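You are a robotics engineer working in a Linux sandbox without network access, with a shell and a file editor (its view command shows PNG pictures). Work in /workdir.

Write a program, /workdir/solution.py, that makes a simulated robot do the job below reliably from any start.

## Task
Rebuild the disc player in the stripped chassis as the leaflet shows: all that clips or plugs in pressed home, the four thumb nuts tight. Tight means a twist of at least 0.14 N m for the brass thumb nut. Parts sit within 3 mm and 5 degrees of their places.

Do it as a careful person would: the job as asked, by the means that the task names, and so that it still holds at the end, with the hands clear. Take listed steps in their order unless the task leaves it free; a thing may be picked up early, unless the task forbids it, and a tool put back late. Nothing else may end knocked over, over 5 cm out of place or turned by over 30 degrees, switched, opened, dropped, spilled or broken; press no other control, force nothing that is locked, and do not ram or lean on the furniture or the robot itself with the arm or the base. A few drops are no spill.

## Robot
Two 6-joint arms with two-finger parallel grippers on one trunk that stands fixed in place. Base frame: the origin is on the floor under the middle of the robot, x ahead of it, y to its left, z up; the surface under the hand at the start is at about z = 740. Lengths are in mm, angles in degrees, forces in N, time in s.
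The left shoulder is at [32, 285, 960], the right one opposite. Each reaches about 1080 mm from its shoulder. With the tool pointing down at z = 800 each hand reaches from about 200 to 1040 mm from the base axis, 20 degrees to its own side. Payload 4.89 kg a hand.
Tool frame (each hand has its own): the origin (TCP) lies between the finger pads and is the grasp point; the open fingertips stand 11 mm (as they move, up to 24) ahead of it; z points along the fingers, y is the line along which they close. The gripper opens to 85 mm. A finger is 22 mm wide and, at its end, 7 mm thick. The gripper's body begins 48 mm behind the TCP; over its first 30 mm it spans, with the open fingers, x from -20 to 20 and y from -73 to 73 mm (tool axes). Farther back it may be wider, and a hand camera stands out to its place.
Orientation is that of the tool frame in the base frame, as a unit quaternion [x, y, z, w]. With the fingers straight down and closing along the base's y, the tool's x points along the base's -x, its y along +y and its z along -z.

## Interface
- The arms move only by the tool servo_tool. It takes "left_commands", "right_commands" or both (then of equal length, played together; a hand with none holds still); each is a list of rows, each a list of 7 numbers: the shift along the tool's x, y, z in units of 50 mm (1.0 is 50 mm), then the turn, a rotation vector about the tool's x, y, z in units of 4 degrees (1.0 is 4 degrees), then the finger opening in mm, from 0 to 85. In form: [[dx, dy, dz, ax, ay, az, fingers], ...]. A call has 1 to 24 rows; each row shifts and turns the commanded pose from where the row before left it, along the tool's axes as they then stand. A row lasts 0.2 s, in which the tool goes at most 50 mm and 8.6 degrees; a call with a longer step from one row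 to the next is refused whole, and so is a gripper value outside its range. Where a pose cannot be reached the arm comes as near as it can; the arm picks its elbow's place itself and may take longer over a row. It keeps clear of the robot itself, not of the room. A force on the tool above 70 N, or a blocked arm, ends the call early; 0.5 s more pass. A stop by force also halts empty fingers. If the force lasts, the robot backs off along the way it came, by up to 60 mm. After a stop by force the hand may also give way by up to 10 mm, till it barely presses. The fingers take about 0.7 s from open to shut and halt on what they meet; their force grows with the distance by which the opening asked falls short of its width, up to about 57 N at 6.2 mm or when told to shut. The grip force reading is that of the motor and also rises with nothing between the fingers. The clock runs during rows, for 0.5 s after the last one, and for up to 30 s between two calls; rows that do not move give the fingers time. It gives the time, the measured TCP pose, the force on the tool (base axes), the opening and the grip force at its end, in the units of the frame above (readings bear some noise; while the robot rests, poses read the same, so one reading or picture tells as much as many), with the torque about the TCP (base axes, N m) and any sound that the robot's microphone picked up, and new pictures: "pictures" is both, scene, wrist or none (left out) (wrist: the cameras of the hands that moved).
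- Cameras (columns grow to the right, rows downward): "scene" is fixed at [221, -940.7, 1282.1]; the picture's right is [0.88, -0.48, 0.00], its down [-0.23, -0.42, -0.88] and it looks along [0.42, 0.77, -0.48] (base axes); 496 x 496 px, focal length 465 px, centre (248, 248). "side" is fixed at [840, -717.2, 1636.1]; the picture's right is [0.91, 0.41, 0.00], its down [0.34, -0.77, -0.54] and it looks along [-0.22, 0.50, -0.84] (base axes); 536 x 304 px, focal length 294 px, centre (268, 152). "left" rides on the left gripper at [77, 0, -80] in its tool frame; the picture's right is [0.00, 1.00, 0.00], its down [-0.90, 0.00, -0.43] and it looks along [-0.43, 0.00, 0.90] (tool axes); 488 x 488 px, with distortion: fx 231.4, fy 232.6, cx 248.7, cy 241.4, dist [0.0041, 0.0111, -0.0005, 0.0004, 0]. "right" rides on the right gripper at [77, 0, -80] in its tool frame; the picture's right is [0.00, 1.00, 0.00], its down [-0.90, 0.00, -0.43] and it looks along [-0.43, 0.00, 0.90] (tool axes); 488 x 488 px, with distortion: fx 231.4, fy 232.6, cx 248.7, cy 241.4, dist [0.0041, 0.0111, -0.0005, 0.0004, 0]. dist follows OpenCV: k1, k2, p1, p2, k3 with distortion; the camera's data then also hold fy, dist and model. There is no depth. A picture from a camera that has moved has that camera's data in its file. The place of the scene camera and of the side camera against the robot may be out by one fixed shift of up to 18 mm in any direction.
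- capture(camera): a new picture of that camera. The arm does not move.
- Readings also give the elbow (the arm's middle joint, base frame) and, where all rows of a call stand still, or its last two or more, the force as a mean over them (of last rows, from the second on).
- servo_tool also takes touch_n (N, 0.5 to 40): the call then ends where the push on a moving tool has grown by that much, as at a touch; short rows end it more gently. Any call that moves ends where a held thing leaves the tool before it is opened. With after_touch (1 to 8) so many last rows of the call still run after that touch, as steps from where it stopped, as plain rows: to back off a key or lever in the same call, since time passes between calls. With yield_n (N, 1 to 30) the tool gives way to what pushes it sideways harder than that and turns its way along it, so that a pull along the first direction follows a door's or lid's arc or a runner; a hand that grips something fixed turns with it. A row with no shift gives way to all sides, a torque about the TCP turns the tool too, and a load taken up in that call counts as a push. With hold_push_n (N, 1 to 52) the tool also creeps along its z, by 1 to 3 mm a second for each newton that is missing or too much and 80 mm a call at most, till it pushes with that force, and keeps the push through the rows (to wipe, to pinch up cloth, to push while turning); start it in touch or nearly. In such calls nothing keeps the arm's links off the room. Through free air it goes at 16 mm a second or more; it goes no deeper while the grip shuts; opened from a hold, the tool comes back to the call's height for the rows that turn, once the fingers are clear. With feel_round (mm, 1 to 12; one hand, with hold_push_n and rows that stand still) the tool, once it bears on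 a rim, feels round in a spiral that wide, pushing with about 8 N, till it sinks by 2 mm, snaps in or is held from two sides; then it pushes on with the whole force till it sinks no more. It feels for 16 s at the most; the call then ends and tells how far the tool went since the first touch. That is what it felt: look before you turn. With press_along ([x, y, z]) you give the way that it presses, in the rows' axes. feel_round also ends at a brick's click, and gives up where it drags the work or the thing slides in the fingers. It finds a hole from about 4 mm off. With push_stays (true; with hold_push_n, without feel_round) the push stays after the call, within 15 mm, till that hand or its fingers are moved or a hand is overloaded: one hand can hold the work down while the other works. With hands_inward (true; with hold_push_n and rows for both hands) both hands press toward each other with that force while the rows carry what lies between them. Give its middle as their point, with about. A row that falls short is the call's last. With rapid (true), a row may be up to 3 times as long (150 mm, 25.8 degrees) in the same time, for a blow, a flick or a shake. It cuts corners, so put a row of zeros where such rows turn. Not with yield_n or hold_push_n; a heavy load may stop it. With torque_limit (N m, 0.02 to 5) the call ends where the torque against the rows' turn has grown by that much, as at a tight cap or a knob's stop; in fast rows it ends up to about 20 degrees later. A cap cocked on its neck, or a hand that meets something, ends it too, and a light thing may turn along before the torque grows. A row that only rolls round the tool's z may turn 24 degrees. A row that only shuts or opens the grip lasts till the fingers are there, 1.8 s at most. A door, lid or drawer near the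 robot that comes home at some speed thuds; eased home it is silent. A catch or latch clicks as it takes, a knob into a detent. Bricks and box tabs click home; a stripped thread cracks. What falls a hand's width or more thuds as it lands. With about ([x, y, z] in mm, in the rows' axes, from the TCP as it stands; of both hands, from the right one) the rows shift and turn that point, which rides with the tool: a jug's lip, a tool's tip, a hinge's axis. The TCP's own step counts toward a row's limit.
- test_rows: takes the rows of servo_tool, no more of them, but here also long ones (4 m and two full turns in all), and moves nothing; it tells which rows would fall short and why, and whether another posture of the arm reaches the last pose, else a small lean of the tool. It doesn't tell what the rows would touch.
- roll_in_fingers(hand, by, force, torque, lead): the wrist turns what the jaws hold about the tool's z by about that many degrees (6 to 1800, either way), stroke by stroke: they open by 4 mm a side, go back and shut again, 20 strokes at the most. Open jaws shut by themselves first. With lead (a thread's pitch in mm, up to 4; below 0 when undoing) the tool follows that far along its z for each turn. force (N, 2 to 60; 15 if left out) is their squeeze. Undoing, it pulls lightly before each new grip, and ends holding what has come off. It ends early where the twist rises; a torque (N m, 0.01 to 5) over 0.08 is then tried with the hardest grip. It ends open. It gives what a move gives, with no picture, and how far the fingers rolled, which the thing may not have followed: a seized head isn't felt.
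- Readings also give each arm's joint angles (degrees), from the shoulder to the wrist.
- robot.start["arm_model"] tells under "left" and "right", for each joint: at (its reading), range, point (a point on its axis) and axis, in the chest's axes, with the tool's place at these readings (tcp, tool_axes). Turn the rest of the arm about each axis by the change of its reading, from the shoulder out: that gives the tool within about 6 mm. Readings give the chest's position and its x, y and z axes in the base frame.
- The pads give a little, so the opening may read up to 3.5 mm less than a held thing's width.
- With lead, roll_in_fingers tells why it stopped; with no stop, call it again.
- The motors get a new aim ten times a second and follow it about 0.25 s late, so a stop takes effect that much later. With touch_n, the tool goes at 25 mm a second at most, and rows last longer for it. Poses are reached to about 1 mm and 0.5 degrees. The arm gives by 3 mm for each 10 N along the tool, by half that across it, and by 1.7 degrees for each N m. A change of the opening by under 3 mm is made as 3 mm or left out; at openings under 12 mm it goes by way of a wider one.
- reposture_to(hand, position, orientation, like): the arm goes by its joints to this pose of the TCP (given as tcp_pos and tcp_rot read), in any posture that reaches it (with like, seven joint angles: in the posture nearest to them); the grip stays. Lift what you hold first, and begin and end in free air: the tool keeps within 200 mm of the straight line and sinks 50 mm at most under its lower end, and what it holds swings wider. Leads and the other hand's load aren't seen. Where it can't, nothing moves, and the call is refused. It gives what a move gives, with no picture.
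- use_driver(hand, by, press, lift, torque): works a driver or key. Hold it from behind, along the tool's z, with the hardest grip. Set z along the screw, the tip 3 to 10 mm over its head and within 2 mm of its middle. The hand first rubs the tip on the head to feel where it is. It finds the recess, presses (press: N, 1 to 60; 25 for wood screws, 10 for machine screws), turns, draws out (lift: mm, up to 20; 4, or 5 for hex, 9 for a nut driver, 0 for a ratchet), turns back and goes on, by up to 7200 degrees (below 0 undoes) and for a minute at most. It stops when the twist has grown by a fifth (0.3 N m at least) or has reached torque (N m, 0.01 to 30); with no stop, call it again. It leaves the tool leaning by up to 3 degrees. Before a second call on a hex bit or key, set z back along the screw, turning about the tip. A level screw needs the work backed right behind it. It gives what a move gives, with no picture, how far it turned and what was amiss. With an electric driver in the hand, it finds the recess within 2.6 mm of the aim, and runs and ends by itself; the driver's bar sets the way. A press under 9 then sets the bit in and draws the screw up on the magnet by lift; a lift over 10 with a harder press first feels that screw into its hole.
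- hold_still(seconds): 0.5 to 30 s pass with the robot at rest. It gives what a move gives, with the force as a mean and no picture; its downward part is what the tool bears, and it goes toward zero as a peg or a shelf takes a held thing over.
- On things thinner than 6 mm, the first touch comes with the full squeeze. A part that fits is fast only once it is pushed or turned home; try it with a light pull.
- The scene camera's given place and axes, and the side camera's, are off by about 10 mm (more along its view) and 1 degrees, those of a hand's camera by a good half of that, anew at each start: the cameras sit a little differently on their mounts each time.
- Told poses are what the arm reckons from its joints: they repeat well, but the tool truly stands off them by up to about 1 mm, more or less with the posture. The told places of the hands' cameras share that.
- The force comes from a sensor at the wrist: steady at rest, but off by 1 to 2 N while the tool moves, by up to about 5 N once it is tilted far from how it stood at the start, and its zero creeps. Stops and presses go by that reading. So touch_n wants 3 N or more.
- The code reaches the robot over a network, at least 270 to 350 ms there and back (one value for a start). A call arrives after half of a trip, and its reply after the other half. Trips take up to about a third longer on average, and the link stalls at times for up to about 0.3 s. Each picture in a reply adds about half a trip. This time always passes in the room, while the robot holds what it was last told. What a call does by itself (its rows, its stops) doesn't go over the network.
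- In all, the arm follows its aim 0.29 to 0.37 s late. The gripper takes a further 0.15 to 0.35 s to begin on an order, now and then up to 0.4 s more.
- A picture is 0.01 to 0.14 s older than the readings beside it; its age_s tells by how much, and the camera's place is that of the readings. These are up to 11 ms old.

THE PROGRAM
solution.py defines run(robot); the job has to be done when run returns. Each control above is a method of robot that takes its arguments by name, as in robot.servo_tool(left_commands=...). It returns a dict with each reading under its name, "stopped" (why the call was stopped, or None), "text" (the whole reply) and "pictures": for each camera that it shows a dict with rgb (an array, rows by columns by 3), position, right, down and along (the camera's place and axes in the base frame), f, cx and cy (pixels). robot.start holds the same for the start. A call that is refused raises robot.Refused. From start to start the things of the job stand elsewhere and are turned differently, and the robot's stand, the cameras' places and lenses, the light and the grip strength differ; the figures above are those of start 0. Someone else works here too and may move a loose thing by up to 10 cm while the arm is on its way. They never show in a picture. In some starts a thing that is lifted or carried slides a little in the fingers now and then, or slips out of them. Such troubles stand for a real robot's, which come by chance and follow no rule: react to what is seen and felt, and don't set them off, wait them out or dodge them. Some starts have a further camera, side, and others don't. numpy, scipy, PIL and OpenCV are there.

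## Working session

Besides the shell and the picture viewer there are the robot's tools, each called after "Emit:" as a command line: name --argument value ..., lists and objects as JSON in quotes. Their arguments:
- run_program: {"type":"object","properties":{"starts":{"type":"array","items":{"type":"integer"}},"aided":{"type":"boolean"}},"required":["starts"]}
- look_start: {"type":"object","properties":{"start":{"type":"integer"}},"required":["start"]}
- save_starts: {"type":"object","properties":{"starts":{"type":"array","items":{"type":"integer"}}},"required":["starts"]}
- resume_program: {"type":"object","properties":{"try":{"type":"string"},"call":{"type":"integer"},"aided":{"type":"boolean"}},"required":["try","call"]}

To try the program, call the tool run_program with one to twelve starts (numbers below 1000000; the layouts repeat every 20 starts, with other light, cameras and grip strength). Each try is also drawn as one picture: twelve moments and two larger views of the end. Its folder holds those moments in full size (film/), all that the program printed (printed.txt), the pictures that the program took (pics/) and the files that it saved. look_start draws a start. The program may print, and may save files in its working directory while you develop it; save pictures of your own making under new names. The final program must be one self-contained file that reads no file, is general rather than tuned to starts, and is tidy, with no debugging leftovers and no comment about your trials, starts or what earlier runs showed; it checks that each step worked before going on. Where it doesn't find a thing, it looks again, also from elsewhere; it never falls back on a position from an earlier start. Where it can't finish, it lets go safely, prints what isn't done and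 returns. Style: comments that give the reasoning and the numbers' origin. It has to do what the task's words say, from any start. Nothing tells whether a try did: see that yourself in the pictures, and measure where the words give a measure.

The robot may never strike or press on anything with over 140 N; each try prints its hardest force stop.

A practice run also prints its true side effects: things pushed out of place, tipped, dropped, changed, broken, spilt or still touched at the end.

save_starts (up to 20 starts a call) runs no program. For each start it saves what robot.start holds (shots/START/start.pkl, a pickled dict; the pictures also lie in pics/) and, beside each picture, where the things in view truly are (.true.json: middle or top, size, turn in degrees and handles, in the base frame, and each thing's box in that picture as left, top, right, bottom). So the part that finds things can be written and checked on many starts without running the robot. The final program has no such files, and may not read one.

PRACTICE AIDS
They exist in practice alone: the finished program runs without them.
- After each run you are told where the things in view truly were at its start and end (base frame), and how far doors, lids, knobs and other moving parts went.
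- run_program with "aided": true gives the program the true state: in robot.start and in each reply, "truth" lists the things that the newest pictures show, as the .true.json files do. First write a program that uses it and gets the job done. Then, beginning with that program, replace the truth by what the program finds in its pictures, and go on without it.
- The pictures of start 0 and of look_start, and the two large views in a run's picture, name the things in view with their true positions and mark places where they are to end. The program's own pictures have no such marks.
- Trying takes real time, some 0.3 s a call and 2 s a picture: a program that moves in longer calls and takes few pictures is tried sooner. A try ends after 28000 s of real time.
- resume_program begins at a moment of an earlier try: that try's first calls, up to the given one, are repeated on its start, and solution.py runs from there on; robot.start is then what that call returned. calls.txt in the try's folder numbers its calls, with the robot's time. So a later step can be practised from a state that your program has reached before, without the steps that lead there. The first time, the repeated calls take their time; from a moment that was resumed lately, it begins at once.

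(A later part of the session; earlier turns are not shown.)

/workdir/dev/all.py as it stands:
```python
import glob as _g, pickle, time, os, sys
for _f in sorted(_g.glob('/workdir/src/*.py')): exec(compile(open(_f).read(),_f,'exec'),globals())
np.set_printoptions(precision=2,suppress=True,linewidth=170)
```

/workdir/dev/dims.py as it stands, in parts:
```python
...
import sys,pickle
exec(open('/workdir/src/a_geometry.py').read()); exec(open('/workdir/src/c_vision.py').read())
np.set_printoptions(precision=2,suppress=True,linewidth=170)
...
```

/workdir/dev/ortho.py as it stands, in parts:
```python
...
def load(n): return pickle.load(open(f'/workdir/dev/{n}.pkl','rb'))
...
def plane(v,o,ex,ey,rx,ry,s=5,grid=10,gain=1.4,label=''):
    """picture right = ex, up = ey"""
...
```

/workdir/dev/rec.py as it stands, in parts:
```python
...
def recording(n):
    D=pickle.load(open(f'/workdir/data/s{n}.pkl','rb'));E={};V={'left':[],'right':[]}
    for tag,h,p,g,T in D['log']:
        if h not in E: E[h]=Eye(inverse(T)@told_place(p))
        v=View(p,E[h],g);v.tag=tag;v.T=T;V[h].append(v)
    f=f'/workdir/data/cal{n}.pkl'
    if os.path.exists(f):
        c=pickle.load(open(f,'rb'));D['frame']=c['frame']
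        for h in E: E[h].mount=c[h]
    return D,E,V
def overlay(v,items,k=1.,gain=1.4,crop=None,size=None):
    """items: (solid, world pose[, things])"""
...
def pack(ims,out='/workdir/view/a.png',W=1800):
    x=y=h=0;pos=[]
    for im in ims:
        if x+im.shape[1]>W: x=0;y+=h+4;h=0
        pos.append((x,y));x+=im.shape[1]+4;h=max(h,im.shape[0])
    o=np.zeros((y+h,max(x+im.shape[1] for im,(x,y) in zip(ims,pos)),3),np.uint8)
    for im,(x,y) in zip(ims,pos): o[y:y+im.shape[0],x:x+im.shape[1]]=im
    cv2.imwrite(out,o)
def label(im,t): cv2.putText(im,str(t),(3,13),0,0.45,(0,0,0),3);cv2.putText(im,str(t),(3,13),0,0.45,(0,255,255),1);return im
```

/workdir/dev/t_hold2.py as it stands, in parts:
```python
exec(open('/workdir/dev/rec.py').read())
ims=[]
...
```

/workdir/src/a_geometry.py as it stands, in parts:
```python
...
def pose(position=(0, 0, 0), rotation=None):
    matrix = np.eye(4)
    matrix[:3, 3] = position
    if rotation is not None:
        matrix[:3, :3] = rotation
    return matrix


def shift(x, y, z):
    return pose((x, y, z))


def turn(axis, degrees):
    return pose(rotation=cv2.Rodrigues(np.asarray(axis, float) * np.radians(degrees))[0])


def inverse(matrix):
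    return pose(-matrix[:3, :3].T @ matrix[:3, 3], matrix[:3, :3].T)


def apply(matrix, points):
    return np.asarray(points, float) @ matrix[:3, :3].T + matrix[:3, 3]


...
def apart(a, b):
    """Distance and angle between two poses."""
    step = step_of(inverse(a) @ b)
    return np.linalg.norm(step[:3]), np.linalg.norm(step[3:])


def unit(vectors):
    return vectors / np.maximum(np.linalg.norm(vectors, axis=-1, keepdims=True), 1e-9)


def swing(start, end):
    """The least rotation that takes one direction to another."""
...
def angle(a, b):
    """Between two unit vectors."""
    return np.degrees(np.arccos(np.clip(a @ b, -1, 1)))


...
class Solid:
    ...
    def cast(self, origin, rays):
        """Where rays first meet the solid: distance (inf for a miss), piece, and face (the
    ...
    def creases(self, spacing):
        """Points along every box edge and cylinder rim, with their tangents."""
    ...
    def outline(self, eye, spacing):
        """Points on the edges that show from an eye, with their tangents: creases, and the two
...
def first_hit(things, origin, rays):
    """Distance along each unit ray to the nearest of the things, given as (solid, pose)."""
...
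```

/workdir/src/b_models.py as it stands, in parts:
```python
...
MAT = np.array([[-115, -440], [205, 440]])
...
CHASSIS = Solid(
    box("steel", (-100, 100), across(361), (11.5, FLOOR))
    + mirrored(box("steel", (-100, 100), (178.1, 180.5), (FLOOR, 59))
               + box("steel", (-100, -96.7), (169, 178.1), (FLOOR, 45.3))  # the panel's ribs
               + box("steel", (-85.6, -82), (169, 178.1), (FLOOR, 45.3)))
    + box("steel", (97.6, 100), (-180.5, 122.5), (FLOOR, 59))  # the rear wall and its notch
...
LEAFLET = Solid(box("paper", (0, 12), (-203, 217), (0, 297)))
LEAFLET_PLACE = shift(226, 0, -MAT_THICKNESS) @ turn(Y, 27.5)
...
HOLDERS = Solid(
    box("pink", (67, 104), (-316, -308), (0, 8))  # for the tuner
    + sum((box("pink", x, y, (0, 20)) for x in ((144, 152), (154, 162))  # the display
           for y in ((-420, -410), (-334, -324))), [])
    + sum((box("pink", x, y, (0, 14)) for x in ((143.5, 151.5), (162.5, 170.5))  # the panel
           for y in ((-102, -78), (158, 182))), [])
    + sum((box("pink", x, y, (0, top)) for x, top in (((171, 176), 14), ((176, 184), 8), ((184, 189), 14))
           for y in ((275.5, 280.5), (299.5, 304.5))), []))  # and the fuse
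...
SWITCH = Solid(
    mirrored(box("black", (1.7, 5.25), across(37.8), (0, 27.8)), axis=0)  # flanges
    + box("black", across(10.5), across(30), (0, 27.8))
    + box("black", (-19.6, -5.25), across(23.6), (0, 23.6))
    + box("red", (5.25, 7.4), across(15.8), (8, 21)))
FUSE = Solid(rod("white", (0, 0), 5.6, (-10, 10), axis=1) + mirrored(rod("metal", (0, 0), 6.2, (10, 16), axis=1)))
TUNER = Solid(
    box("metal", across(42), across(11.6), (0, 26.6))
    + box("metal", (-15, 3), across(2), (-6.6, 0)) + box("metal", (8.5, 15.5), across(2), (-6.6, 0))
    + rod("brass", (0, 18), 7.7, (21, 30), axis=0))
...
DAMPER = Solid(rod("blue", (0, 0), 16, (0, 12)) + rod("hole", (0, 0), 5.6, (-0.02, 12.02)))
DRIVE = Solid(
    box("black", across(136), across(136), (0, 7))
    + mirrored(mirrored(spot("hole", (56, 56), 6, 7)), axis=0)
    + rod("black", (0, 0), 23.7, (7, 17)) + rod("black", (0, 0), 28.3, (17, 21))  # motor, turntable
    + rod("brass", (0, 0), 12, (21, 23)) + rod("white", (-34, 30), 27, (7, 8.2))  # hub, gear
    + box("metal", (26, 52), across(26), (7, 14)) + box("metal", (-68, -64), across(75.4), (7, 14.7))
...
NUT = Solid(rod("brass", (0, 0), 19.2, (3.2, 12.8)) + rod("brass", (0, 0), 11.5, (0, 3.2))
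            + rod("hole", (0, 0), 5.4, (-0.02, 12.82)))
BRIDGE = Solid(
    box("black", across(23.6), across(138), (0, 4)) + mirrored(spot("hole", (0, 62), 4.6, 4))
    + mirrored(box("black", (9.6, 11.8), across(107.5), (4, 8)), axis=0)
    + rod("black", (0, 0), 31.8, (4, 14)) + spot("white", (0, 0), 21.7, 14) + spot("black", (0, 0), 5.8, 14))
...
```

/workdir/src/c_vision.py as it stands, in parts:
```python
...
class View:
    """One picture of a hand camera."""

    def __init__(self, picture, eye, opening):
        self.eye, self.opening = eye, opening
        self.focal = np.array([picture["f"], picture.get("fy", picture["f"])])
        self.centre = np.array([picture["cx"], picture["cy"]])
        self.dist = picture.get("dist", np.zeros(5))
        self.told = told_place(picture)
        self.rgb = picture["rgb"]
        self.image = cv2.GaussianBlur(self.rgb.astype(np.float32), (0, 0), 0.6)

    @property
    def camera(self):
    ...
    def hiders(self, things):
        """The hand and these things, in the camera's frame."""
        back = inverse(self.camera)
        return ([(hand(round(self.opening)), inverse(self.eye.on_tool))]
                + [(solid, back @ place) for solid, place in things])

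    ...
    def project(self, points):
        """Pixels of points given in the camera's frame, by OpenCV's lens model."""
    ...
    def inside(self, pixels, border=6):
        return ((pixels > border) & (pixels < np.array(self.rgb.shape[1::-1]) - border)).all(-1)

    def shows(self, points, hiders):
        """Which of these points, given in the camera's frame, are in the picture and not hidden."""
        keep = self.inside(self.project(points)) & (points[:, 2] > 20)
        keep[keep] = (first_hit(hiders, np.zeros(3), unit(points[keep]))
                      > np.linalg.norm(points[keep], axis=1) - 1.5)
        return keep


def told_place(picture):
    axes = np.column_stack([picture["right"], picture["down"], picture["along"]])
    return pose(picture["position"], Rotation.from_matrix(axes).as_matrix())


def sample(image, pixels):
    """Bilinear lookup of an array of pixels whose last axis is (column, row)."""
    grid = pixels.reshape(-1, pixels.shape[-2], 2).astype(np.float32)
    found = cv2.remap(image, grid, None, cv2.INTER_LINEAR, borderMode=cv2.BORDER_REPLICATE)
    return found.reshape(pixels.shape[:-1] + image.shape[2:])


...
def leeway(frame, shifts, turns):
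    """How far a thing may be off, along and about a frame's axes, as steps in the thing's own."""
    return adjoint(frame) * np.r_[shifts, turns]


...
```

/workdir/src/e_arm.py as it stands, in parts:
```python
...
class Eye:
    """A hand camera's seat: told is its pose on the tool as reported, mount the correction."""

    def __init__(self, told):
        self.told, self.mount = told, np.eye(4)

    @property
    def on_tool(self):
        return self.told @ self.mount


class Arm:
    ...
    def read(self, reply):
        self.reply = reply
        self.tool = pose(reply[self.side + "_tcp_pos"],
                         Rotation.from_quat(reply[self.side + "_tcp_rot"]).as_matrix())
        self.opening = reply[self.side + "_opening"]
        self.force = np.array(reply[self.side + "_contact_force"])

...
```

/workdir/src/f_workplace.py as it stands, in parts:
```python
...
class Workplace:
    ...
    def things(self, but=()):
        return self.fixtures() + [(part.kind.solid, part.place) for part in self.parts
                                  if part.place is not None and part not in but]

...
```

View /workdir/view/a.png

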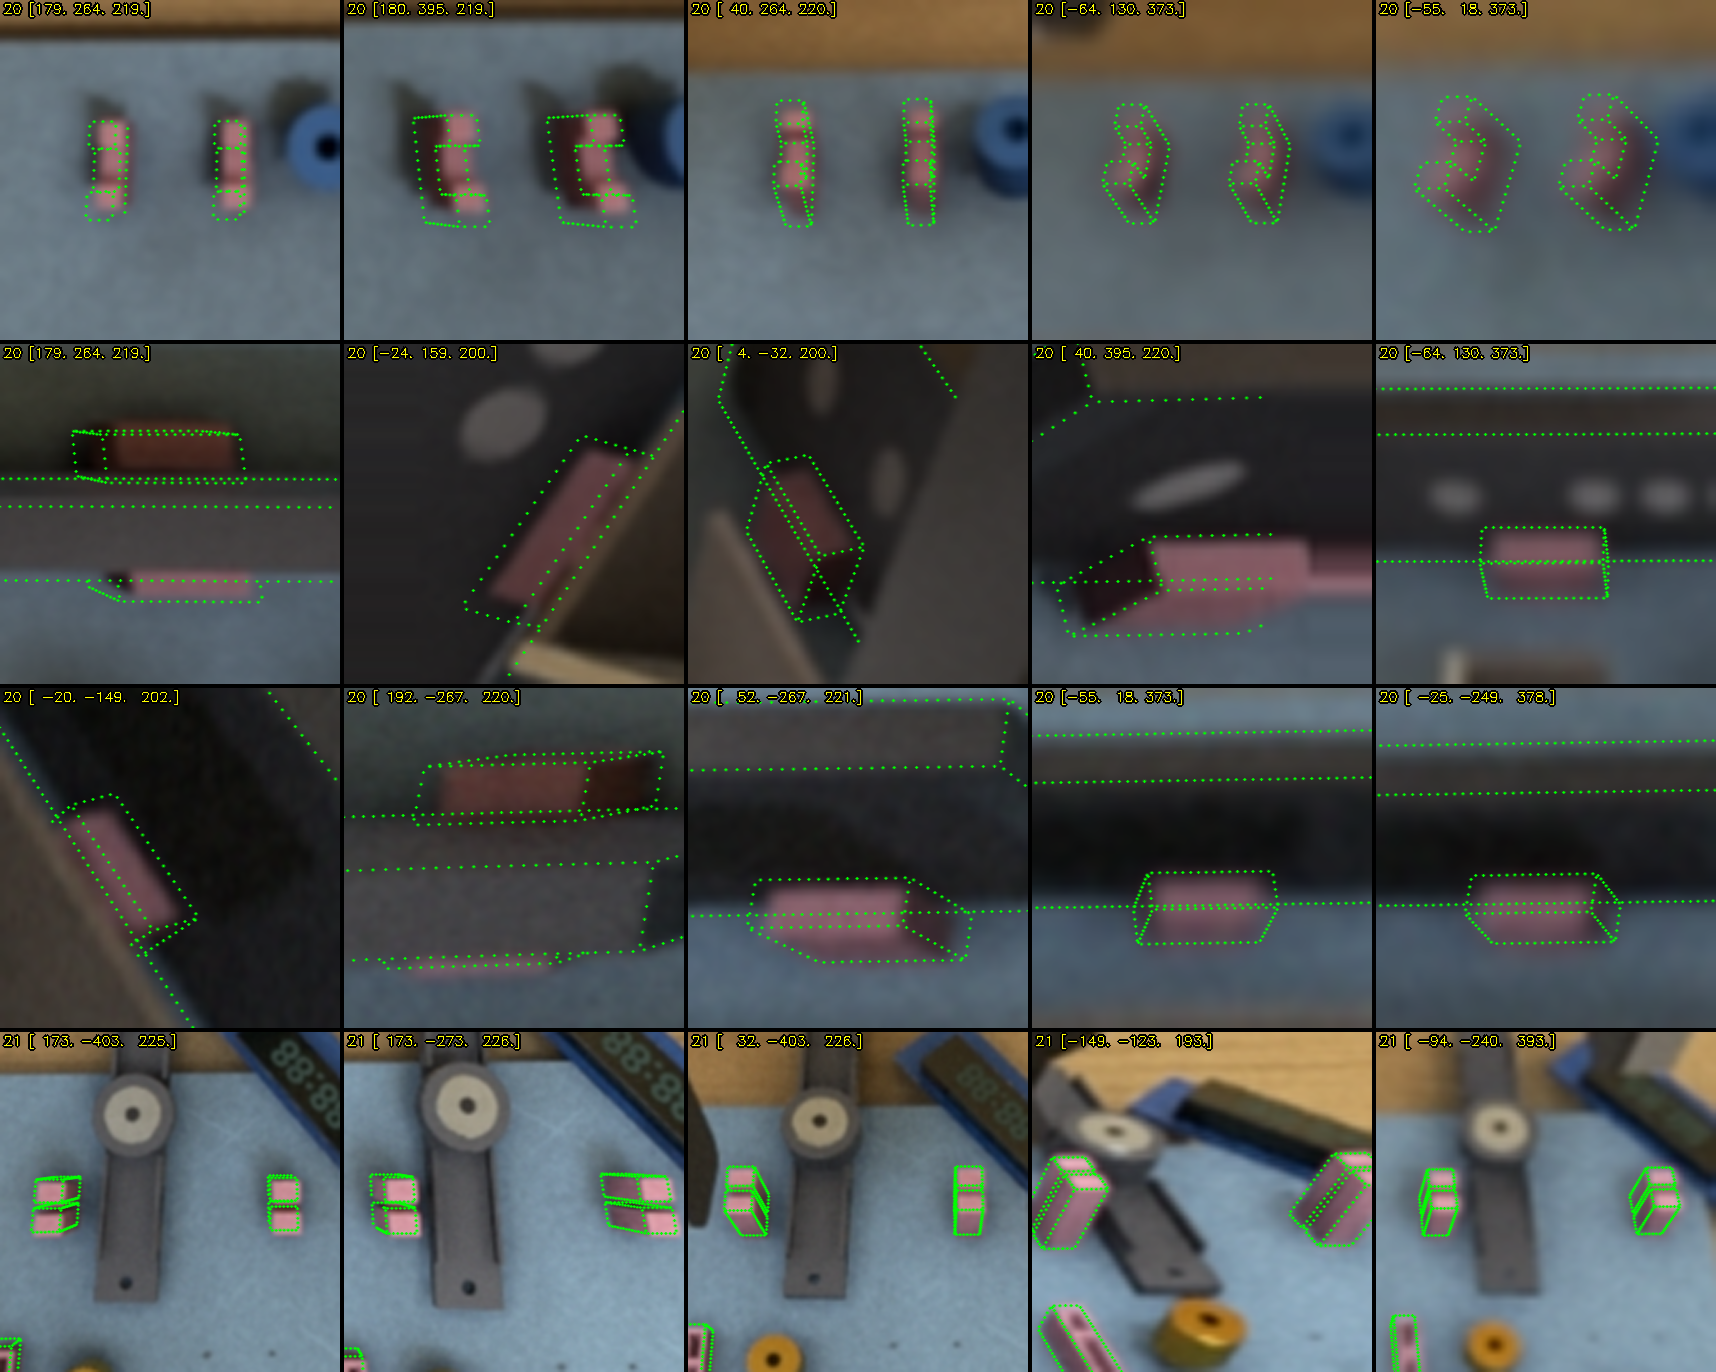

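```bash
cd /workdir && sed -i 's/box("pink", x, y, (0, 14)) for x in ((143.5, 151.5), (162.5, 170.5))/box("pink", x, y, (0, 12)) for x in ((143.7, 151.7), (162.3, 170.3))/; s/for y in ((-102, -78), (158, 182))/for y in ((-100, -80), (160, 180))/; s/((171, 176), 14), ((176, 184), 8), ((184, 189), 14)/((172, 176.5), 13), ((176.5, 183.5), 8), ((183.5, 188), 13)/' src/b_models.py
cat > src/d_search.py <<'E'
# ---------------------------------------------------------------------------------------------
# Searching: where on the bench do several pictures agree with a part's outline and colours?
# ---------------------------------------------------------------------------------------------

# Each material's usual tone (see View.tones) and its spread, measured under many lights.
TONES = {
    "mat": ((0, 0.01, 0), (0.25, 0.08, 0.04)), "wood": ((0, 0.81, 0.06), (0.3, 0.16, 0.05)),
    "green": ((-0.5, 0.28, 0.33), (0.35, 0.2, 0.17)), "brown": ((-0.35, 1.1, 0), (0.35, 0.4, 0.07)),
    "yellow": ((0, 1.17, 0.29), (0.4, 0.35, 0.12)), "brass": ((-0.35, 1.45, 0.28), (0.45, 0.45, 0.15)),
    "blue": ((-0.45, -0.5, -0.03), (0.35, 0.22, 0.06)), "black": ((-0.75, 0.25, -0.05), (0.35, 0.14, 0.06)),
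    "glass": ((-1.1, 0.25, 0.05), (0.45, 0.4, 0.15)), "metal": ((0.05, 0.4, -0.01), (0.4, 0.25, 0.06)),
    "steel": ((0.15, 0.25, 0), (0.35, 0.12, 0.05)), "white": ((0.35, 0.4, 0), (0.25, 0.17, 0.05)),
    "red": ((-0.8, 1.1, -0.36), (0.45, 0.4, 0.15)), "hole": ((-1.2, 0.3, 0), (0.6, 0.7, 0.15)),
}


def tone_match(tones, material):
    """From -1, where a tone is that of the bare mat or bench, to 1 for the material's."""
    def likelihood(name):
        mean, width = np.float32(TONES[name])
        return (1 + (((tones - mean) / width) ** 2).sum(-1) / 4) ** -3.5 / width.prod()

    own = likelihood(material)
    return 2 * own / (own + likelihood("mat") + likelihood("wood") + 1.5) - 1


def likeness(solid, place, views, things):
    """How well the pictures show the solid's colours at this pose, -1 to 1. Small patches
    count for more than their share: it is they that tell a part's ends apart."""
    found = {}
    for view in views:
        local = inverse(view.camera) @ place
        eye = inverse(local)[:3, 3]
        rays = unit(solid.centre + solid.size * np.random.default_rng(0).uniform(-0.5, 0.5, (500, 3)) - eye)
        depth, piece, _ = solid.cast(eye, rays)
        hit = np.isfinite(depth)
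        seen, material = apply(local, eye + rays[hit] * depth[hit, None]), solid.material[piece[hit]]
        shown = view.shows(seen, view.hiders(things))
        for name in set(material[shown]) & set(TONES):
            tones = sample(view.tones, view.project(seen[shown & (material == name)])[None])[0]
            found.setdefault(name, []).extend(tone_match(tones, name))
    weights = [len(each) ** 0.5 for each in found.values()]
    return np.average([np.mean(each) for each in found.values()], weights=weights) if found else 0.0


class Relief:
    """Edges and colours at each cell of a grid over the bench, level by level, as the mean of
    all views that see the cell. What really lies at a level agrees between views; the rest
    smears out. area holds the grid's corners in the frame, whose z is the mat's top."""

    LEVEL, SIDES = 4, 12  # mm between levels; directions that an edge is rounded to

    def __init__(self, views, frame, area, things, cell=2):
        self.frame, self.corner, self.cell, self.cache = frame, np.array(area[0], float), cell, {}
        self.size = tuple(((np.array(area[1]) - area[0]) // cell).astype(int).tolist())
        self.maps = [self.flatten(view, things) for view in views]

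    def flatten(self, view, things):
        """A view laid out on the mat's plane: edge direction (doubled, so that its sign drops
        out), tones, and whether the pixel is of use. Also the camera's place over that plane."""
        camera, fine = inverse(self.frame) @ view.camera, self.cell / 2
        x, y = (np.arange(-60, 2 * count + 60) * fine + start for start, count in zip(self.corner, self.size))
        seen = apply(inverse(camera), np.dstack([*np.meshgrid(x, y), np.zeros((len(y), len(x)))]))
        pixels = view.project(seen)
        usable = sample(view.bare(things), pixels / view.COARSE) * view.inside(pixels, 2) * (seen[..., 2] > 30)
        tones = sample(view.tones, pixels)
        gx, gy = (cv2.Sobel(tones, cv2.CV_32F, k, 1 - k) / 8 for k in (1, 0))
        edge = np.dstack([(gx * gx - gy * gy).sum(2), 2 * (gx * gy).sum(2)])
        strength = np.sqrt(np.linalg.norm(edge, axis=2, keepdims=True)) + 1e-6
        edge = cv2.GaussianBlur(edge / (strength * (strength + 0.06)), (0, 0), 1.0)
        layers = np.dstack([edge, tones, np.ones_like(usable)]) * usable[..., None]
        return np.ascontiguousarray(layers[::2, ::2], np.float32), camera[:3, 3]

    def layer(self, level, what):
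        """The evidence at one level for a material, or for an edge of some direction (a number)."""
        if level not in self.cache:
            stack = []
            for layers, eye in self.maps:
                # A higher plane's picture is the mat's, shrunk toward the point under the camera.
                scale, foot = eye[2] / (eye[2] - level * self.LEVEL), (eye[:2] - self.corner) / self.cell
                stack.append(cv2.warpAffine(layers, np.c_[scale * np.eye(2), foot * (1 - scale) + 30], self.size,
                                            flags=cv2.INTER_LINEAR | cv2.WARP_INVERSE_MAP))
            stack = np.array(stack)
            total = stack.sum(0)
            tones = np.sort(np.where(stack[..., 5:] > 0.99, stack[..., 2:5], 9), axis=0)
            count = (stack[..., 5:] > 0.99).sum(0)[None]  # the median leaves glare out
            median = (np.take_along_axis(tones, np.maximum(count - 1, 0) // 2, 0)
                      + np.take_along_axis(tones, count // 2, 0))[0] / 2
            self.cache[level] = total[..., :2] / (total[..., 5:] + 0.5), median, count[0, ..., 0] > 0
        if (level, what) not in self.cache:
            edge, tones, seen = self.cache[level]
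            if what in TONES:
                found = tone_match(tones, what) * seen
            else:
                phase = 2 * np.pi * what / self.SIDES
                found = edge @ np.float32([-np.cos(phase), -np.sin(phase)])
            self.cache[level, what] = found.astype(np.float32)
        return self.cache[level, what]

    def matches(self, solid, rest, period, bases, count):
        """The best poses of a solid that rests so, as (score, pose); it looks the same again
        after turning by period degrees. bases are the heights that it may lie at."""
        points, tangents, patches, materials = template(solid, rest)
        weights = np.r_[np.full(len(points), 1 / len(points)), np.full(len(patches), 0.2 / len(patches))]
        spots = np.vstack([points, patches])
        reach = np.linalg.norm(spots[:, :2], axis=1).max()
        yaws = np.linspace(0, period, max(1, int(np.radians(period) * reach / self.cell / 1.3)), endpoint=False)
        width, height = self.size
        found = []
        for yaw, base in itertools.product(yaws, bases):
            cells = np.rint(apply(turn(Z, yaw), spots + Z * base) / (self.cell, self.cell, self.LEVEL)).astype(int)
            sides = np.rint((np.degrees(np.arctan2(tangents[:, 1], tangents[:, 0])) + yaw) / 180 * self.SIDES)
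            score = np.zeros((height, width), np.float32)
            for (i, j, level), what, weight in zip(cells.tolist(), [*(sides % self.SIDES), *materials], weights):
                if abs(i) < width and abs(j) < height:
                    target = score[max(-j, 0):height - max(j, 0), max(-i, 0):width - max(i, 0)]
                    source = self.layer(level, what)[max(j, 0):height + min(j, 0), max(i, 0):width + min(i, 0)]
                    cv2.scaleAdd(source, weight, target, target)
            for _ in range(count):
                _, best, _, (i, j) = cv2.minMaxLoc(score)
                found.append((best, self.frame @ shift(*(self.corner + self.cell * np.array([i, j])), base)
                              @ turn(Z, yaw) @ rest))
                cv2.circle(score, (i, j), int(12 / self.cell), -1, -1)
        return found


def resting(solid, rotation):
    """The pose, turned so, with the solid's middle over the origin and its foot at z = 0."""
    middle = apply(rotation, solid.centre)
    return shift(-middle[0], -middle[1], -apply(rotation, solid.creases(1)[0])[:, 2].min()) @ rotation


def template(solid, rest):
    """What shows from straight above: edge points with their tangents, and patches of colour."""
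    random, back = np.random.default_rng(0), inverse(rest)
    eye = apply(back, (0.1, 0.2, 2000))
    points, tangents = solid.outline(eye, 1.5)
    few = random.permutation(len(points))[:110]
    rays = unit(solid.centre + solid.size * random.uniform(-0.5, 0.5, (1500, 3)) - eye)
    depth, piece, _ = solid.cast(eye, rays)
    material = np.where(np.isfinite(depth), solid.material[piece], "")
    groups = [np.flatnonzero(material == name) for name in TONES]
    some = np.concatenate([group[:int(len(group) ** 0.5 / 1.5)] for group in groups])
    return (apply(rest, points[few]), tangents[few] @ rest[:3, :3].T,
            apply(rest, eye + rays[some] * depth[some, None]), material[some].tolist())
E
python - <<'E'
s=open('/workdir/src/c_vision.py').read()
s=s.replace('''    """One picture of a hand camera."""

''','''    """One picture of a hand camera."""

    COARSE = 4  # pixels to a cell of the masks

''')
s=s.replace('''def told_place(picture):''','''    def rays(self):
        """A ray in the camera's frame for every COARSE-th pixel."""
        pixels = np.dstack(np.meshgrid(*(np.arange(0.0, n, self.COARSE) for n in self.rgb.shape[1::-1])))
        flat = (pixels - self.centre) / self.focal
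        for _ in range(3):
            rays = np.dstack([flat, np.ones(flat.shape[:2])])
            flat = flat + (pixels - self.project(rays)) / self.focal
        return unit(rays)

    def bare(self, things):
        """A coarse mask of the pixels that show neither the hand nor one of these things."""
        rays = self.rays()
        free = np.isinf(first_hit(self.hiders(things), np.zeros(3), rays.reshape(-1, 3)))
        return cv2.erode(free.reshape(rays.shape[:2]).astype(np.float32), np.ones((2, 2)))

    @functools.cached_property
    def tones(self):
        """Brightness, red against blue and green against both, as logarithms and taken from
        the mat's. So neither the exposure nor the camera's cast is left in them."""
        logs = np.log(self.image + 4) @ np.float32([[1 / 3, 1, -0.5], [1 / 3, 0, 1], [1 / 3, -1, -0.5]])
        some = logs[self.rgb.shape[0] // 3::4, ::4].reshape(-1, 3)
        # Most of any picture is mat, bench or chassis, which are about equally bright.
        return logs - np.float32([np.percentile(some[:, 0], 62), *self.eye.cast])


def told_place(picture):''').replace("        return keep\n\n\n    def rays","        return keep\n\n    def rays")
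s+='''

def find_cast(eye, views, frame):
    """Sets the camera's colour cast to the tone of the mat, wherever these views show it."""
    spots = apply(frame, np.c_[np.random.default_rng(0).uniform(*MAT, (2000, 2)), np.zeros(2000)])
    colours = []
    for view in views:
        seen = apply(inverse(view.camera), spots)
        seen = seen[view.shows(seen, view.hiders([(CHASSIS, frame)]))]
        colours.extend(sample(view.image, view.project(seen)[None])[0] if len(seen) else [])
    red, green, blue = np.log(np.array(colours) + 4).T
    eye.cast = np.median(red - blue), np.median(green - (red + blue) / 2)
    for view in views:
        vars(view).pop("tones", None)
'''
open('/workdir/src/c_vision.py','w').write(s)
s=open('/workdir/src/e_arm.py').read()
s=s.replace('''    """A hand camera's seat: told is its pose on the tool as reported, mount the correction."""''','''    """A hand camera: told is its pose on the tool as reported, mount the correction to that,
    cast the mat's hue in its pictures."""''').replace("self.told, self.mount = told, np.eye(4)","self.told, self.mount, self.cast = told, np.eye(4), (-0.2, 0.03)")
open('/workdir/src/e_arm.py','w').write(s)
s=open('/workdir/dev/rec.py').read()
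s=s.replace("        for h in E: E[h].mount=c[h]\n","        for h in E: E[h].mount=c[h];find_cast(E[h],V[h],D['frame'])\n")
open('/workdir/dev/rec.py','w').write(s)
E
cat > dev/t_rel.py <<'E'
exec(open('/workdir/dev/rec.py').read())
n=int(sys.argv[1]);D,E,V=recording(n);F=D['frame'];ims=[]
for h,area in(('left',((-340,170),(300,520))),('right',((-340,-520),(300,-170)))):
    t=time.time()
    R=Relief([v for v in V[h] if v.tag=='survey'],F,area,[(CHASSIS,F),(HOLDERS,F),(LEAFLET,F@LEAFLET_PLACE)]);print(time.time()-t,E[h].cast)
    for l in(0,3,6):
        R.layer(l,0);e,tn,s=R.cache[l]
        a=np.clip(np.linalg.norm(e,axis=2)*400,0,255).astype(np.uint8)
        rgb=np.exp(tn@np.linalg.inv(np.float32([[1/3,1,-.5],[1/3,0,1],[1/3,-1,-.5]])).clip(-3,3))*130*s[...,None]
        ims.append(cv2.resize(np.hstack([np.dstack([a]*3),np.clip(rgb[...,::-1],0,255).astype(np.uint8)]),None,fx=1.45,fy=1.45))
    print(time.time()-t)
    for name,S,rot,per in ([('drive',DRIVE,np.eye(4),360),('damper',DAMPER,np.eye(4),0),('fuse',FUSE,np.eye(4),180),('switch',SWITCH,np.eye(4),360)] if h=='left' else [('nut',NUT,np.eye(4),0),('tuner',TUNER,turn(X,90),360),('tuner',TUNER,turn(X,-90),360),('bridge',BRIDGE,np.eye(4),180)]):
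        t=time.time();m=sorted(R.matches(S,resting(S,rot),per,(-8,-4,0),5),key=lambda e:-e[0]);out=[]
        for s,p in m:
            c=apply(inverse(F)@p,S.centre)
            if all(np.linalg.norm(c-o)>15 for _,o in out): out.append((s,c))
        print(name,round(time.time()-t,1),[(round(s,2),*c.round().astype(int).tolist()) for s,c in out[:6]])
pack(ims,W=1900)
E
python dev/t_rel.py 20
```

```text
1.0120782852172852 (np.float32(-0.14371419), np.float32(0.023283243))
1.0917870998382568
drive 1.4 [(0.54, -60, 286, 15), (0.29, -56, 300, 11), (0.26, -70, 294, 7), (0.24, -46, 286, 7), (0.23, -84, 298, 11), (0.19, -52, 316, 7)]
damper 0.0 [(0.57, -268, 358, -2), (0.57, -278, 398, -2), (0.55, 184, 260, 6), (0.45, 26, 448, -2), (0.17, 160, 212, -2)]
fuse 0.1 [(0.22, 232, 370, -5), (0.22, -96, 260, -5), (0.21, -102, 272, 3), (0.2, -42, 332, 3), (0.18, -56, 326, 3), (0.17, -128, 234, -5)]
switch 0.3 [(0.51, 126, 412, 14), (0.36, -54, 232, 6), (0.34, -46, 336, 6), (0.33, -80, 240, 6), (0.32, 164, 196, 14), (0.3, 176, 186, 14)]
1.0556747913360596 (np.float32(-0.21259022), np.float32(0.034743786))
1.1428601741790771
nut 0.1 [(0.61, 30, -402, 6), (0.6, 106, -330, 6), (0.59, -64, -336, 6), (0.52, -156, -420, -2), (0.2, 208, -310, 6), (0.17, 152, -414, -2)]
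tuner 0.3 [(0.34, 86, -362, 6), (0.23, 236, -288, -2), (0.19, 172, -338, -2), (0.19, 218, -294, -2), (0.18, 98, -240, 2), (0.18, 202, -320, 2)]
tuner 0.3 [(0.42, 78, -364, 6), (0.25, 232, -280, -2), (0.21, 96, -242, 6), (0.2, 178, -332, -2), (0.2, 194, -316, 2), (0.2, 90, -370, -2)]
bridge 0.5 [(0.49, 208, -310, -1), (0.2, 196, -320, 7), (0.19, 228, -290, -1), (0.18, 212, -406, -1), (0.16, 186, -332, 7), (0.15, -106, -272, -1)]
```

View /workdir/view/a.png

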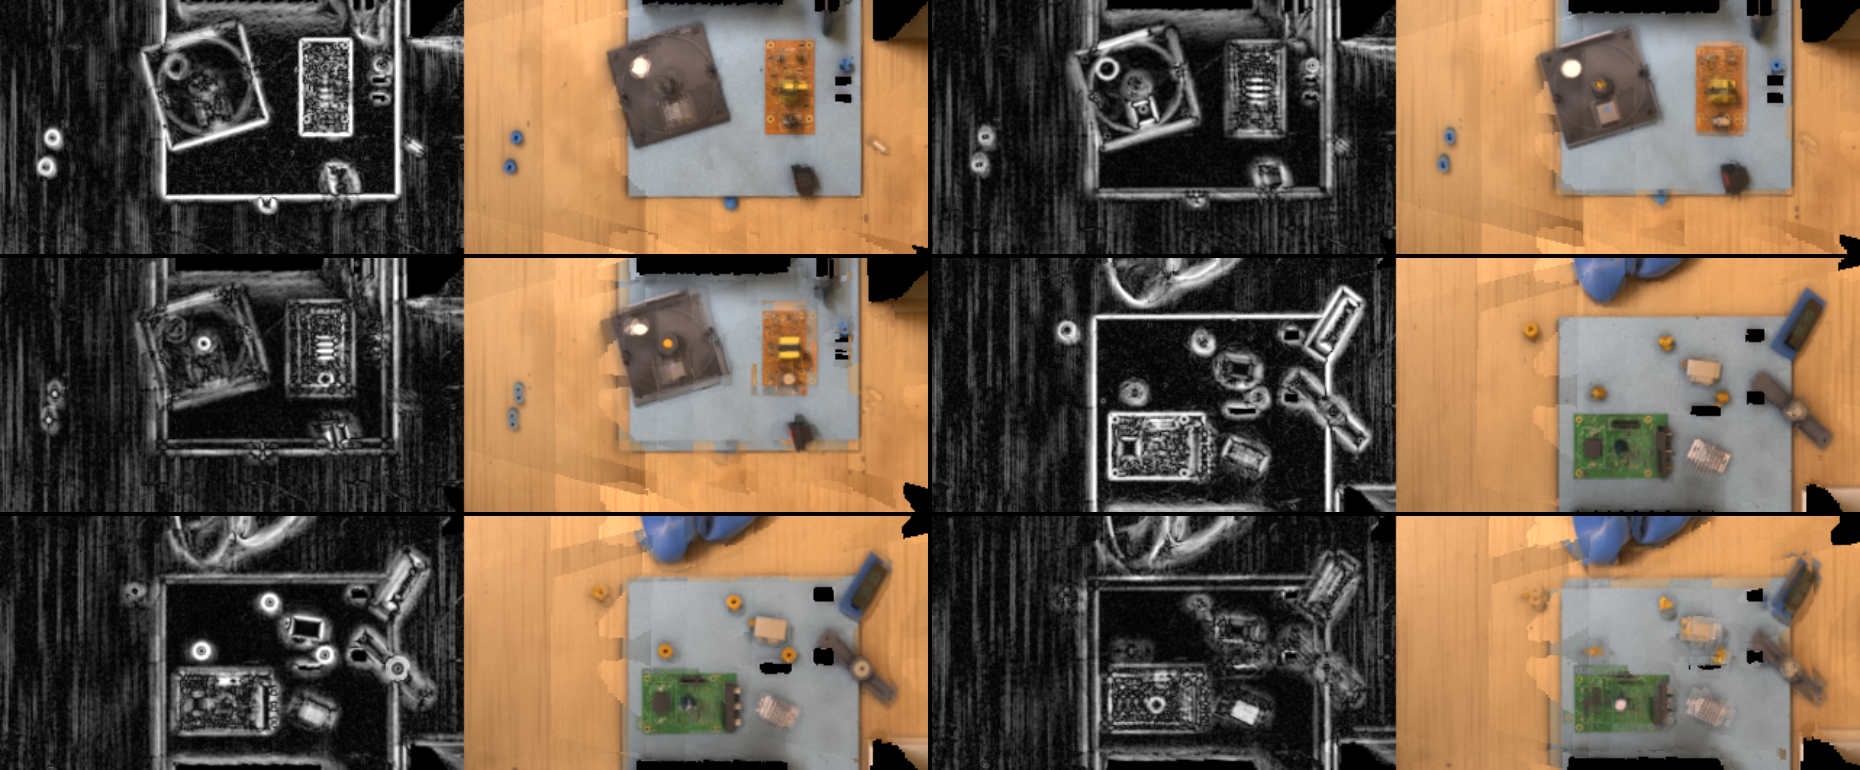

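```bash
cd /workdir && python - <<'E'
s=open('/workdir/src/d_search.py').read()
s=s.replace('''    def matches(self, solid, rest, period, bases, count):
        """The best poses of a solid that rests so, as (score, pose); it looks the same again
        after turning by period degrees. bases are the heights that it may lie at."""
''','''    def taken(self, things):
        """The cells over which one of these things lies."""
        x, y = (start + self.cell * np.arange(count) for start, count in zip(self.corner, self.size))
        ground = apply(self.frame, np.dstack([*np.meshgrid(x, y), np.full((len(y), len(x)), 15)]))
        eye = apply(self.frame, (0, 0, 1e5))
        return np.isfinite(first_hit(things, eye, unit(ground.reshape(-1, 3) - eye))).reshape(ground.shape[:2])

    def matches(self, solid, rest, period, bases, count, taken=False):
        """The best poses of a solid that rests so, as (score, pose); it looks the same again
        after turning by period degrees. bases are the heights that it may lie at."""
''').replace("score = np.zeros((height, width), np.float32)","score = np.zeros((height, width), np.float32) - np.float32(taken)")
s+='''

def best_views(views, solid, place, things, count):
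    """The views that show most of the solid, and largest."""
    spots = apply(place, solid.centre + solid.size * np.random.default_rng(0).uniform(-0.4, 0.4, (24, 3)))
    ranked = []
    for view in views:
        seen = apply(inverse(view.camera), spots)
        ranked.append(view.shows(seen, view.hiders(things)).mean() / np.linalg.norm(seen.mean(0)))
    return [views[k] for k in np.argsort(ranked)[::-1][:count] if ranked[k] > 0.3 * max(ranked)]


def upright_at(solid, place):
    """A frame at the solid's middle with the base's axes, as seen from the solid's own."""
    return inverse(place) @ pose(apply(place, solid.centre))


def examine(kind, place, views, things):
    """Fits a rough pose to the views. Returns how much it then looks like the part, and the pose."""
    views, lean = best_views(views, kind.solid, place, things, 5), min(10, 400 / kind.solid.extent)
    for _ in range(2):
        freedom = leeway(upright_at(kind.solid, place), (2, 2, 2.5), (lean, lean, lean / 2))
        place, worth = fit(kind.solid, place, views, freedom, things, reach=9)
    return worth + 0.3 * likeness(kind.solid, place, views, things), place


def candidates(kind, relief, things, count):
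    """A few rough poses of a kind of part that differ from each other, the likeliest first."""
    taken, found = relief.taken(things), []
    for rotation, period in kind.rests:
        found += relief.matches(kind.solid, resting(kind.solid, rotation), period, kind.bases, count + 1, taken)
    found.sort(key=lambda each: -each[0])
    chosen = []
    for score, place in found:
        if score < 0.08 or len(chosen) > 3 * count + 2:
            break
        if all(gap > 10 or turned > 25 for gap, turned in (kind.apart(place, other) for other in chosen)):
            chosen.append(place)
    return chosen
'''
open('/workdir/src/d_search.py','w').write(s)
E
cat > src/bb_kinds.py <<'E'
@dataclass(eq=False)
class Kind:
    name: str
    solid: Solid
    rests: list  # how it may lie: (rotation, the turn about z after which it looks the same)
    twins: list = ()  # turns about its middle after which it fits its seat as before
    spin: object = None  # the axis of a round part
    bases: tuple = (-8, -4, 0)  # it lies on the bench, on the mat or across the mat's edge

    def alike(self, place):
        """This pose and its twins."""
        middle = pose(self.solid.centre)
        return [place] + [place @ middle @ twin @ inverse(middle) for twin in self.twins]

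    def nearest(self, place, other):
        """Of all the poses that look like place, the one that is turned most nearly like other."""
        poses = self.alike(place)
        if self.spin is not None:
            poses = [pose(each[:3, 3], swing(other[:3, :3] @ self.spin, each[:3, :3] @ self.spin)[:3, :3]
                          @ other[:3, :3]) for each in poses]
        return min(poses, key=lambda each: apart(each, other)[1])

    def apart(self, a, b):
        middle = pose(self.solid.centre)
        return apart(self.nearest(a, b) @ middle, b @ middle)


LEVEL = np.eye(4)
HALF_TURN = turn(Z, 180)
KINDS = {kind.name: kind for kind in [
    Kind("drive", DRIVE, [(LEVEL, 360)]),
    Kind("decoder board", DECODER, [(LEVEL, 360)]),
    Kind("mains board", MAINS, [(LEVEL, 360)]),
    Kind("display", DISPLAY, [(turn(Y, 90), 360), (LEVEL, 360), (turn(Y, -90), 360)]),
    Kind("clamp bridge", BRIDGE, [(LEVEL, 180)], [HALF_TURN]),
    Kind("cooler", COOLER, [(LEVEL, 180), (turn(Y, 90), 360)], [HALF_TURN]),
    Kind("switch", SWITCH, [(LEVEL, 360), (turn(Y, -90), 360), (turn(X, 90), 360), (turn(X, -90), 360)]),
    Kind("tuner", TUNER, [(turn(X, 90), 360), (turn(X, -90), 360), (LEVEL, 360)]),
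    Kind("thumb nut", NUT, [(LEVEL, 0), (turn(X, 180), 0), (turn(X, 90), 360), (turn(X, 35), 360), (turn(X, 145), 360)], spin=Z),
    Kind("damper", DAMPER, [(LEVEL, 0), (turn(X, 90), 180), (turn(X, 35), 360)], [turn(X, 180)], spin=Z),
    Kind("fuse", FUSE, [(LEVEL, 180)], [HALF_TURN], spin=Y, bases=(-8, 0, 8)),
]}
E
cat > dev/t_det.py <<'E'
exec(open('/workdir/dev/rec.py').read())
KEY={'drive':'drive','decoder board':'decoder','mains board':'mains board','display':'display','clamp bridge':'bridge','cooler':'cooler','switch':'switch','tuner':'tuner','thumb nut':'nut','damper':'damper','fuse':'fuse'}
LEFT={'drive','mains board','switch','damper','fuse'}
for n in map(int,sys.argv[1:]):
    t0=time.time();D,E,V=recording(n);F=D['frame']
    fix=[(CHASSIS,F),(HOLDERS,F),(LEAFLET,F@LEAFLET_PLACE),(PANEL,F@shift(157,40,0))];things=list(fix);out=[];line=''
    for h,area in(('left',((-340,150),(300,520))),('right',((-340,-520),(300,-150)))):
        vs=[v for v in V[h] if v.tag=='survey']
        R=Relief(vs,F,area,fix)
        for K in KINDS.values():
            if (K.name in LEFT)!=(h=='left'): continue
            cnt=4 if K.name in('damper','thumb nut') else 1
            c=sorted((examine(K,p,vs,things) for p in candidates(K,R,[t for t in things if t[0] is not HOLDERS],cnt)),key=lambda e:-e[0]);got=[];rest=[]
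            for s,p in c:
                if len(got)<cnt and all(K.apart(p,q)[0]>10 for _,q in got): got.append((s,p))
                else: rest.append((s,p))
            far=[s for s,p in rest if all(K.apart(p,q)[0]>12 for _,q in got)];near=[s-g for s,p in rest for g,q in got if K.apart(p,q)[0]<=12 and K.apart(p,q)[1]>15]
            line+=f' {KEY[K.name][:4]}'
            for s,p in got:
                things.append((K.solid,p));out.append((K.name,s,p));m=apply(p,K.solid.centre)-(0,0,-.55)
                tt=min([t for t in D['truth'] if KEY[K.name] in t['name']],key=lambda t:np.linalg.norm(m-t['centre']),default=None)
                e=np.linalg.norm(m+(p[:3,0]*3 if K.solid is DECODER else 0)-tt['centre']) if tt else -1;tl=angle(p[:3,2],Z)
                dt=0 if not tt or K.solid is FUSE else min(abs(tl-tt['tilt']),abs(180-tl-tt['tilt']) if K.solid is DAMPER else 999)
                line+=f' {s:.2f}'+(f'[e{e:.1f}]' if e>2.5 or e<0 else '')+(f'[t{tl:.0f}/{tt["tilt"]}]' if dt>4 and e<10 else '')
            line+=f'({max(far,default=0):.2f}'+(f',{max(near):.2f})' if near and max(near)>-.06 else ')')
    print(n,int(time.time()-t0),line,flush=True);pickle.dump(out,open(f'/workdir/data/det{n}.pkl','wb'))
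E
export OMP_NUM_THREADS=1 OPENBLAS_NUM_THREADS=1; (python dev/t_det.py 20 21 22 23 24 25 26 27 28 29 > /tmp/d1 2>&1 &  python dev/t_det.py 30 31 32 33 34 35 36 37 38 39 >/tmp/d2 2>&1; wait); cat /tmp/d1 /tmp/d2
```

```text
20 33  driv 0.55(0.16) main 0.46(0.11) swit 0.61(0.22) damp 0.70 0.69[t7/0] 0.62 0.33[t19/90](0.00) fuse 0.34(0.14) deco 0.56(0.23) disp 0.58(0.35) brid 0.50(0.20) cool 0.57(0.28) tune 0.49(0.43) nut 0.52 0.48 0.47 0.44(0.00)
21 33  driv 0.74(0.25) main 0.56(0.14) swit 0.73(0.00) damp 0.76[t5/0] 0.74 0.69 0.65(0.00) fuse 0.53(0.05) deco 0.60(0.24) disp 0.72(0.47) brid 0.60[e-1.0](0.25) cool 0.67(0.25) tune 0.56(-0.03) nut 0.64[e189.4] 0.60 0.60[e107.7] 0.60(0.00)
22 31  driv 0.58(0.00) main 0.40(0.09) swit 0.51(0.20) damp 0.69 0.69 0.57 0.55(0.00) fuse 0.51(0.05) deco 0.72(0.28) disp 0.83(0.53) brid 0.71[e-1.0](0.33) cool 0.77(0.39) tune 0.58(0.11) nut 0.77[e105.2] 0.76 0.70 0.67[e104.8](0.00)
23 30  driv 0.60(0.10) main 0.49(0.15) swit 0.54(0.00) damp 0.71 0.69 0.68 0.59(0.00) fuse 0.64(0.58) deco 0.59(0.23) disp 0.71(0.46) brid 0.61[e-1.0](0.28) cool 0.54(0.00) tune 0.47(0.20) nut 0.57 0.51 0.51 0.50[e85.2](0.00)
24 29  driv 0.60(0.00) main 0.47(0.12) swit 0.24[e15.6](0.12,-0.03) damp 0.78 0.70 0.61 0.57(0.00) fuse 0.64[e252.8](0.59) deco 0.67(0.29) disp 0.71(0.47) brid 0.29[e-1.0](0.23) cool 0.63(0.00) tune 0.48(-0.03) nut 0.64 0.58[e56.5] 0.57 0.51(0.00)
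25 30  driv 0.63(0.00) main 0.54(0.16) swit 0.64(0.00) damp 0.88[e3.0] 0.80 0.70 0.69(0.00) fuse 0.65(0.59) deco 0.59(0.24) disp 0.66(0.38) brid 0.55[e-1.0](0.25) cool 0.48[e3.3][t6/0](0.00) tune 0.48(0.27) nut 0.55 0.53 0.53 0.51(0.00)
26 29  driv 0.57(0.00) main 0.47(0.12) swit 0.51(0.00) damp 0.71[t5/0] 0.61 0.56[t95/90] 0.32[t30/90](0.00) fuse 0.51(0.10) deco 0.67(0.27) disp 0.71(0.49) brid 0.70[e-1.0](0.32) cool 0.67(0.00) tune 0.63(0.39) nut 0.64 0.61 0.57 0.54(0.00)
27 28  driv 0.59(0.13) main 0.50(0.12) swit 0.48(0.00) damp 0.76 0.75 0.69 0.67(0.00) fuse 0.65[e75.9](0.59) deco 0.65(0.28) disp 0.69(0.43) brid 0.65[e-1.0](0.29) cool 0.65(0.00) tune 0.53(0.18) nut 0.68 0.64 0.64 0.62(0.00)
28 30  driv 0.61(0.00) main 0.48(0.12) swit 0.40(0.13) damp 0.74 0.71 0.68 0.64(0.00) fuse 0.67[e190.5](0.41) deco 0.64(0.26) disp 0.68(0.44) brid 0.61[e-1.0](0.24) cool 0.64(0.00) tune 0.51(0.30) nut 0.64 0.62 0.62[e56.8](0.00)
29 26  driv 0.55(0.13) main 0.48(0.12) swit 0.55(0.00) damp 0.63 0.62 0.62 0.55[t99/90](0.00) fuse 0.52(0.12,-0.05) deco 0.64(0.27) disp 0.66(0.00) brid 0.67(0.06) cool 0.67(0.00) tune 0.45[e183.5](0.39) nut 0.59 0.58 0.57 0.55(0.00)
30 33  driv 0.58(0.00) main 0.50(0.11) swit 0.63(0.25) damp 0.84 0.71 0.66 0.64(0.00) fuse 0.62(0.09) deco 0.73(0.30) disp 0.80(0.57) brid 0.61(0.11) cool 0.69(0.00) tune 0.64(0.28) nut 0.74 0.67 0.67 0.63(0.00)
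31 33  driv 0.70(0.21) main 0.57(0.16) swit 0.66(0.00) damp 0.75 0.74 0.63 0.59(0.00) fuse 0.57(0.09) deco 0.55(0.22) disp 0.58(0.31) brid 0.56(0.26) cool 0.57(0.32) tune 0.41(-0.01) nut 0.54 0.53 0.52 0.51(0.00)
32 31  driv 0.72(0.15) main 0.52(0.15) swit 0.63(0.00) damp 0.84 0.84 0.68 0.63(0.00) fuse 0.07[e302.6](0.06) deco 0.69(0.26) disp 0.72(0.43) brid 0.70[e-1.0](0.31) cool 0.76(0.33) tune 0.59(0.11) nut 0.73 0.71 0.63[e118.2] 0.62(0.00)
33 27  driv 0.68(0.14) main 0.56(0.14) swit 0.66(0.26) damp 0.79 0.76 0.73 0.72(0.00) fuse 0.68(0.10) deco 0.65(0.26) disp 0.69(0.00) brid 0.70[e-1.0](0.36) cool 0.68(0.40) tune 0.43[e176.9](0.40) nut 0.61 0.61 0.60 0.55(0.00)
34 29  driv 0.71(0.00) main 0.45(0.08) swit 0.48(0.17) damp 0.72 0.68 0.68[e5.1] 0.67(0.00) fuse 0.66(0.45) deco 0.67(0.28) disp 0.73(0.46) brid 0.55[e-1.0](0.24) cool 0.68(0.00) tune 0.55(-0.03) nut 0.69 0.68 0.66[e53.7] 0.65(0.00)
35 28  driv 0.66(0.17) main 0.52(0.16) swit 0.67(0.36) damp 0.76 0.72 0.71 0.70(0.00) fuse 0.64(0.23) deco 0.60(0.25) disp 0.51(0.42) brid 0.58[e-1.0](0.25) cool 0.61(0.31) tune 0.60(-0.02) nut 0.62[e129.7] 0.59 0.56[e60.9] 0.55(0.00)
36 29  driv 0.73(0.14) main 0.59(0.12) swit 0.68(0.29) damp 0.86 0.86 0.75 0.74(0.00) fuse 0.73[e36.8](0.57) deco 0.60(0.26) disp 0.55(0.34) brid 0.56[e-1.0](0.23) cool 0.56(0.32) tune 0.52(-0.00) nut 0.59[e45.9] 0.58 0.57 0.50(0.00)
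37 28  driv 0.67(0.19) main 0.48(0.13) swit 0.42(0.15) damp 0.81 0.68 0.66 0.66(0.00) fuse 0.61[e54.8](0.56) deco 0.61(0.25) disp 0.72(0.50) brid 0.67[e-1.0](0.31) cool 0.68(0.00) tune 0.57[e277.6](0.50) nut 0.60 0.59 0.56 0.55[e131.9](0.00)
38 30  driv 0.65(0.28) main 0.53(0.13) swit 0.67(0.00) damp 0.71 0.71 0.69 0.31[e3.1][t9/41](0.00) fuse 0.63[e2.5](0.34) deco 0.68(0.25) disp 0.78(0.50) brid 0.65[e-1.0](0.30) cool 0.60(0.30) tune 0.55(-0.06) nut 0.69 0.61 0.55(0.00)
39 30  driv 0.77(0.27) main 0.62(0.16) swit 0.72(0.00) damp 0.80 0.77 0.74 0.72(0.00) fuse 0.55(0.05) deco 0.56(0.24) disp 0.73(0.51) brid 0.52[e-1.0](0.28) cool 0.60(0.35) tune 0.57(0.07) nut 0.55[e65.0] 0.55[e43.6] 0.52 0.48(0.00)
```

```bash
cd /workdir && cat > dev/t_show.py <<'E'
exec(open('/workdir/dev/rec.py').read())
ims=[]
for a in sys.argv[1:]:
    n,name,*k=a.split(':');n=int(n);D,E,V=recording(n);F=D['frame']
    det=[d for d in pickle.load(open(f'/workdir/data/det{n}.pkl','rb')) if name in d[0]]
    nm,s,p=det[int(k[0]) if k else 0];K=KINDS[nm]
    vs=[v for h in V for v in V[h] if v.tag=='survey']
    for v in best_views(vs,K.solid,p,[(CHASSIS,F)],2):
        ims.append(label(overlay(v,[(K.solid,p)],crop=22,size=290),f'{n} {name} {s:.2f} {apply(inverse(F)@p,K.solid.centre).round()}'))
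pack(ims,W=1800)
E
python dev/t_show.py 24:fuse 27:fuse 28:fuse 36:fuse 37:fuse 29:tuner 37:tuner 24:switch 24:bridge 25:cooler 34:damper:2 25:damper:0
```

```text
(no output)
```

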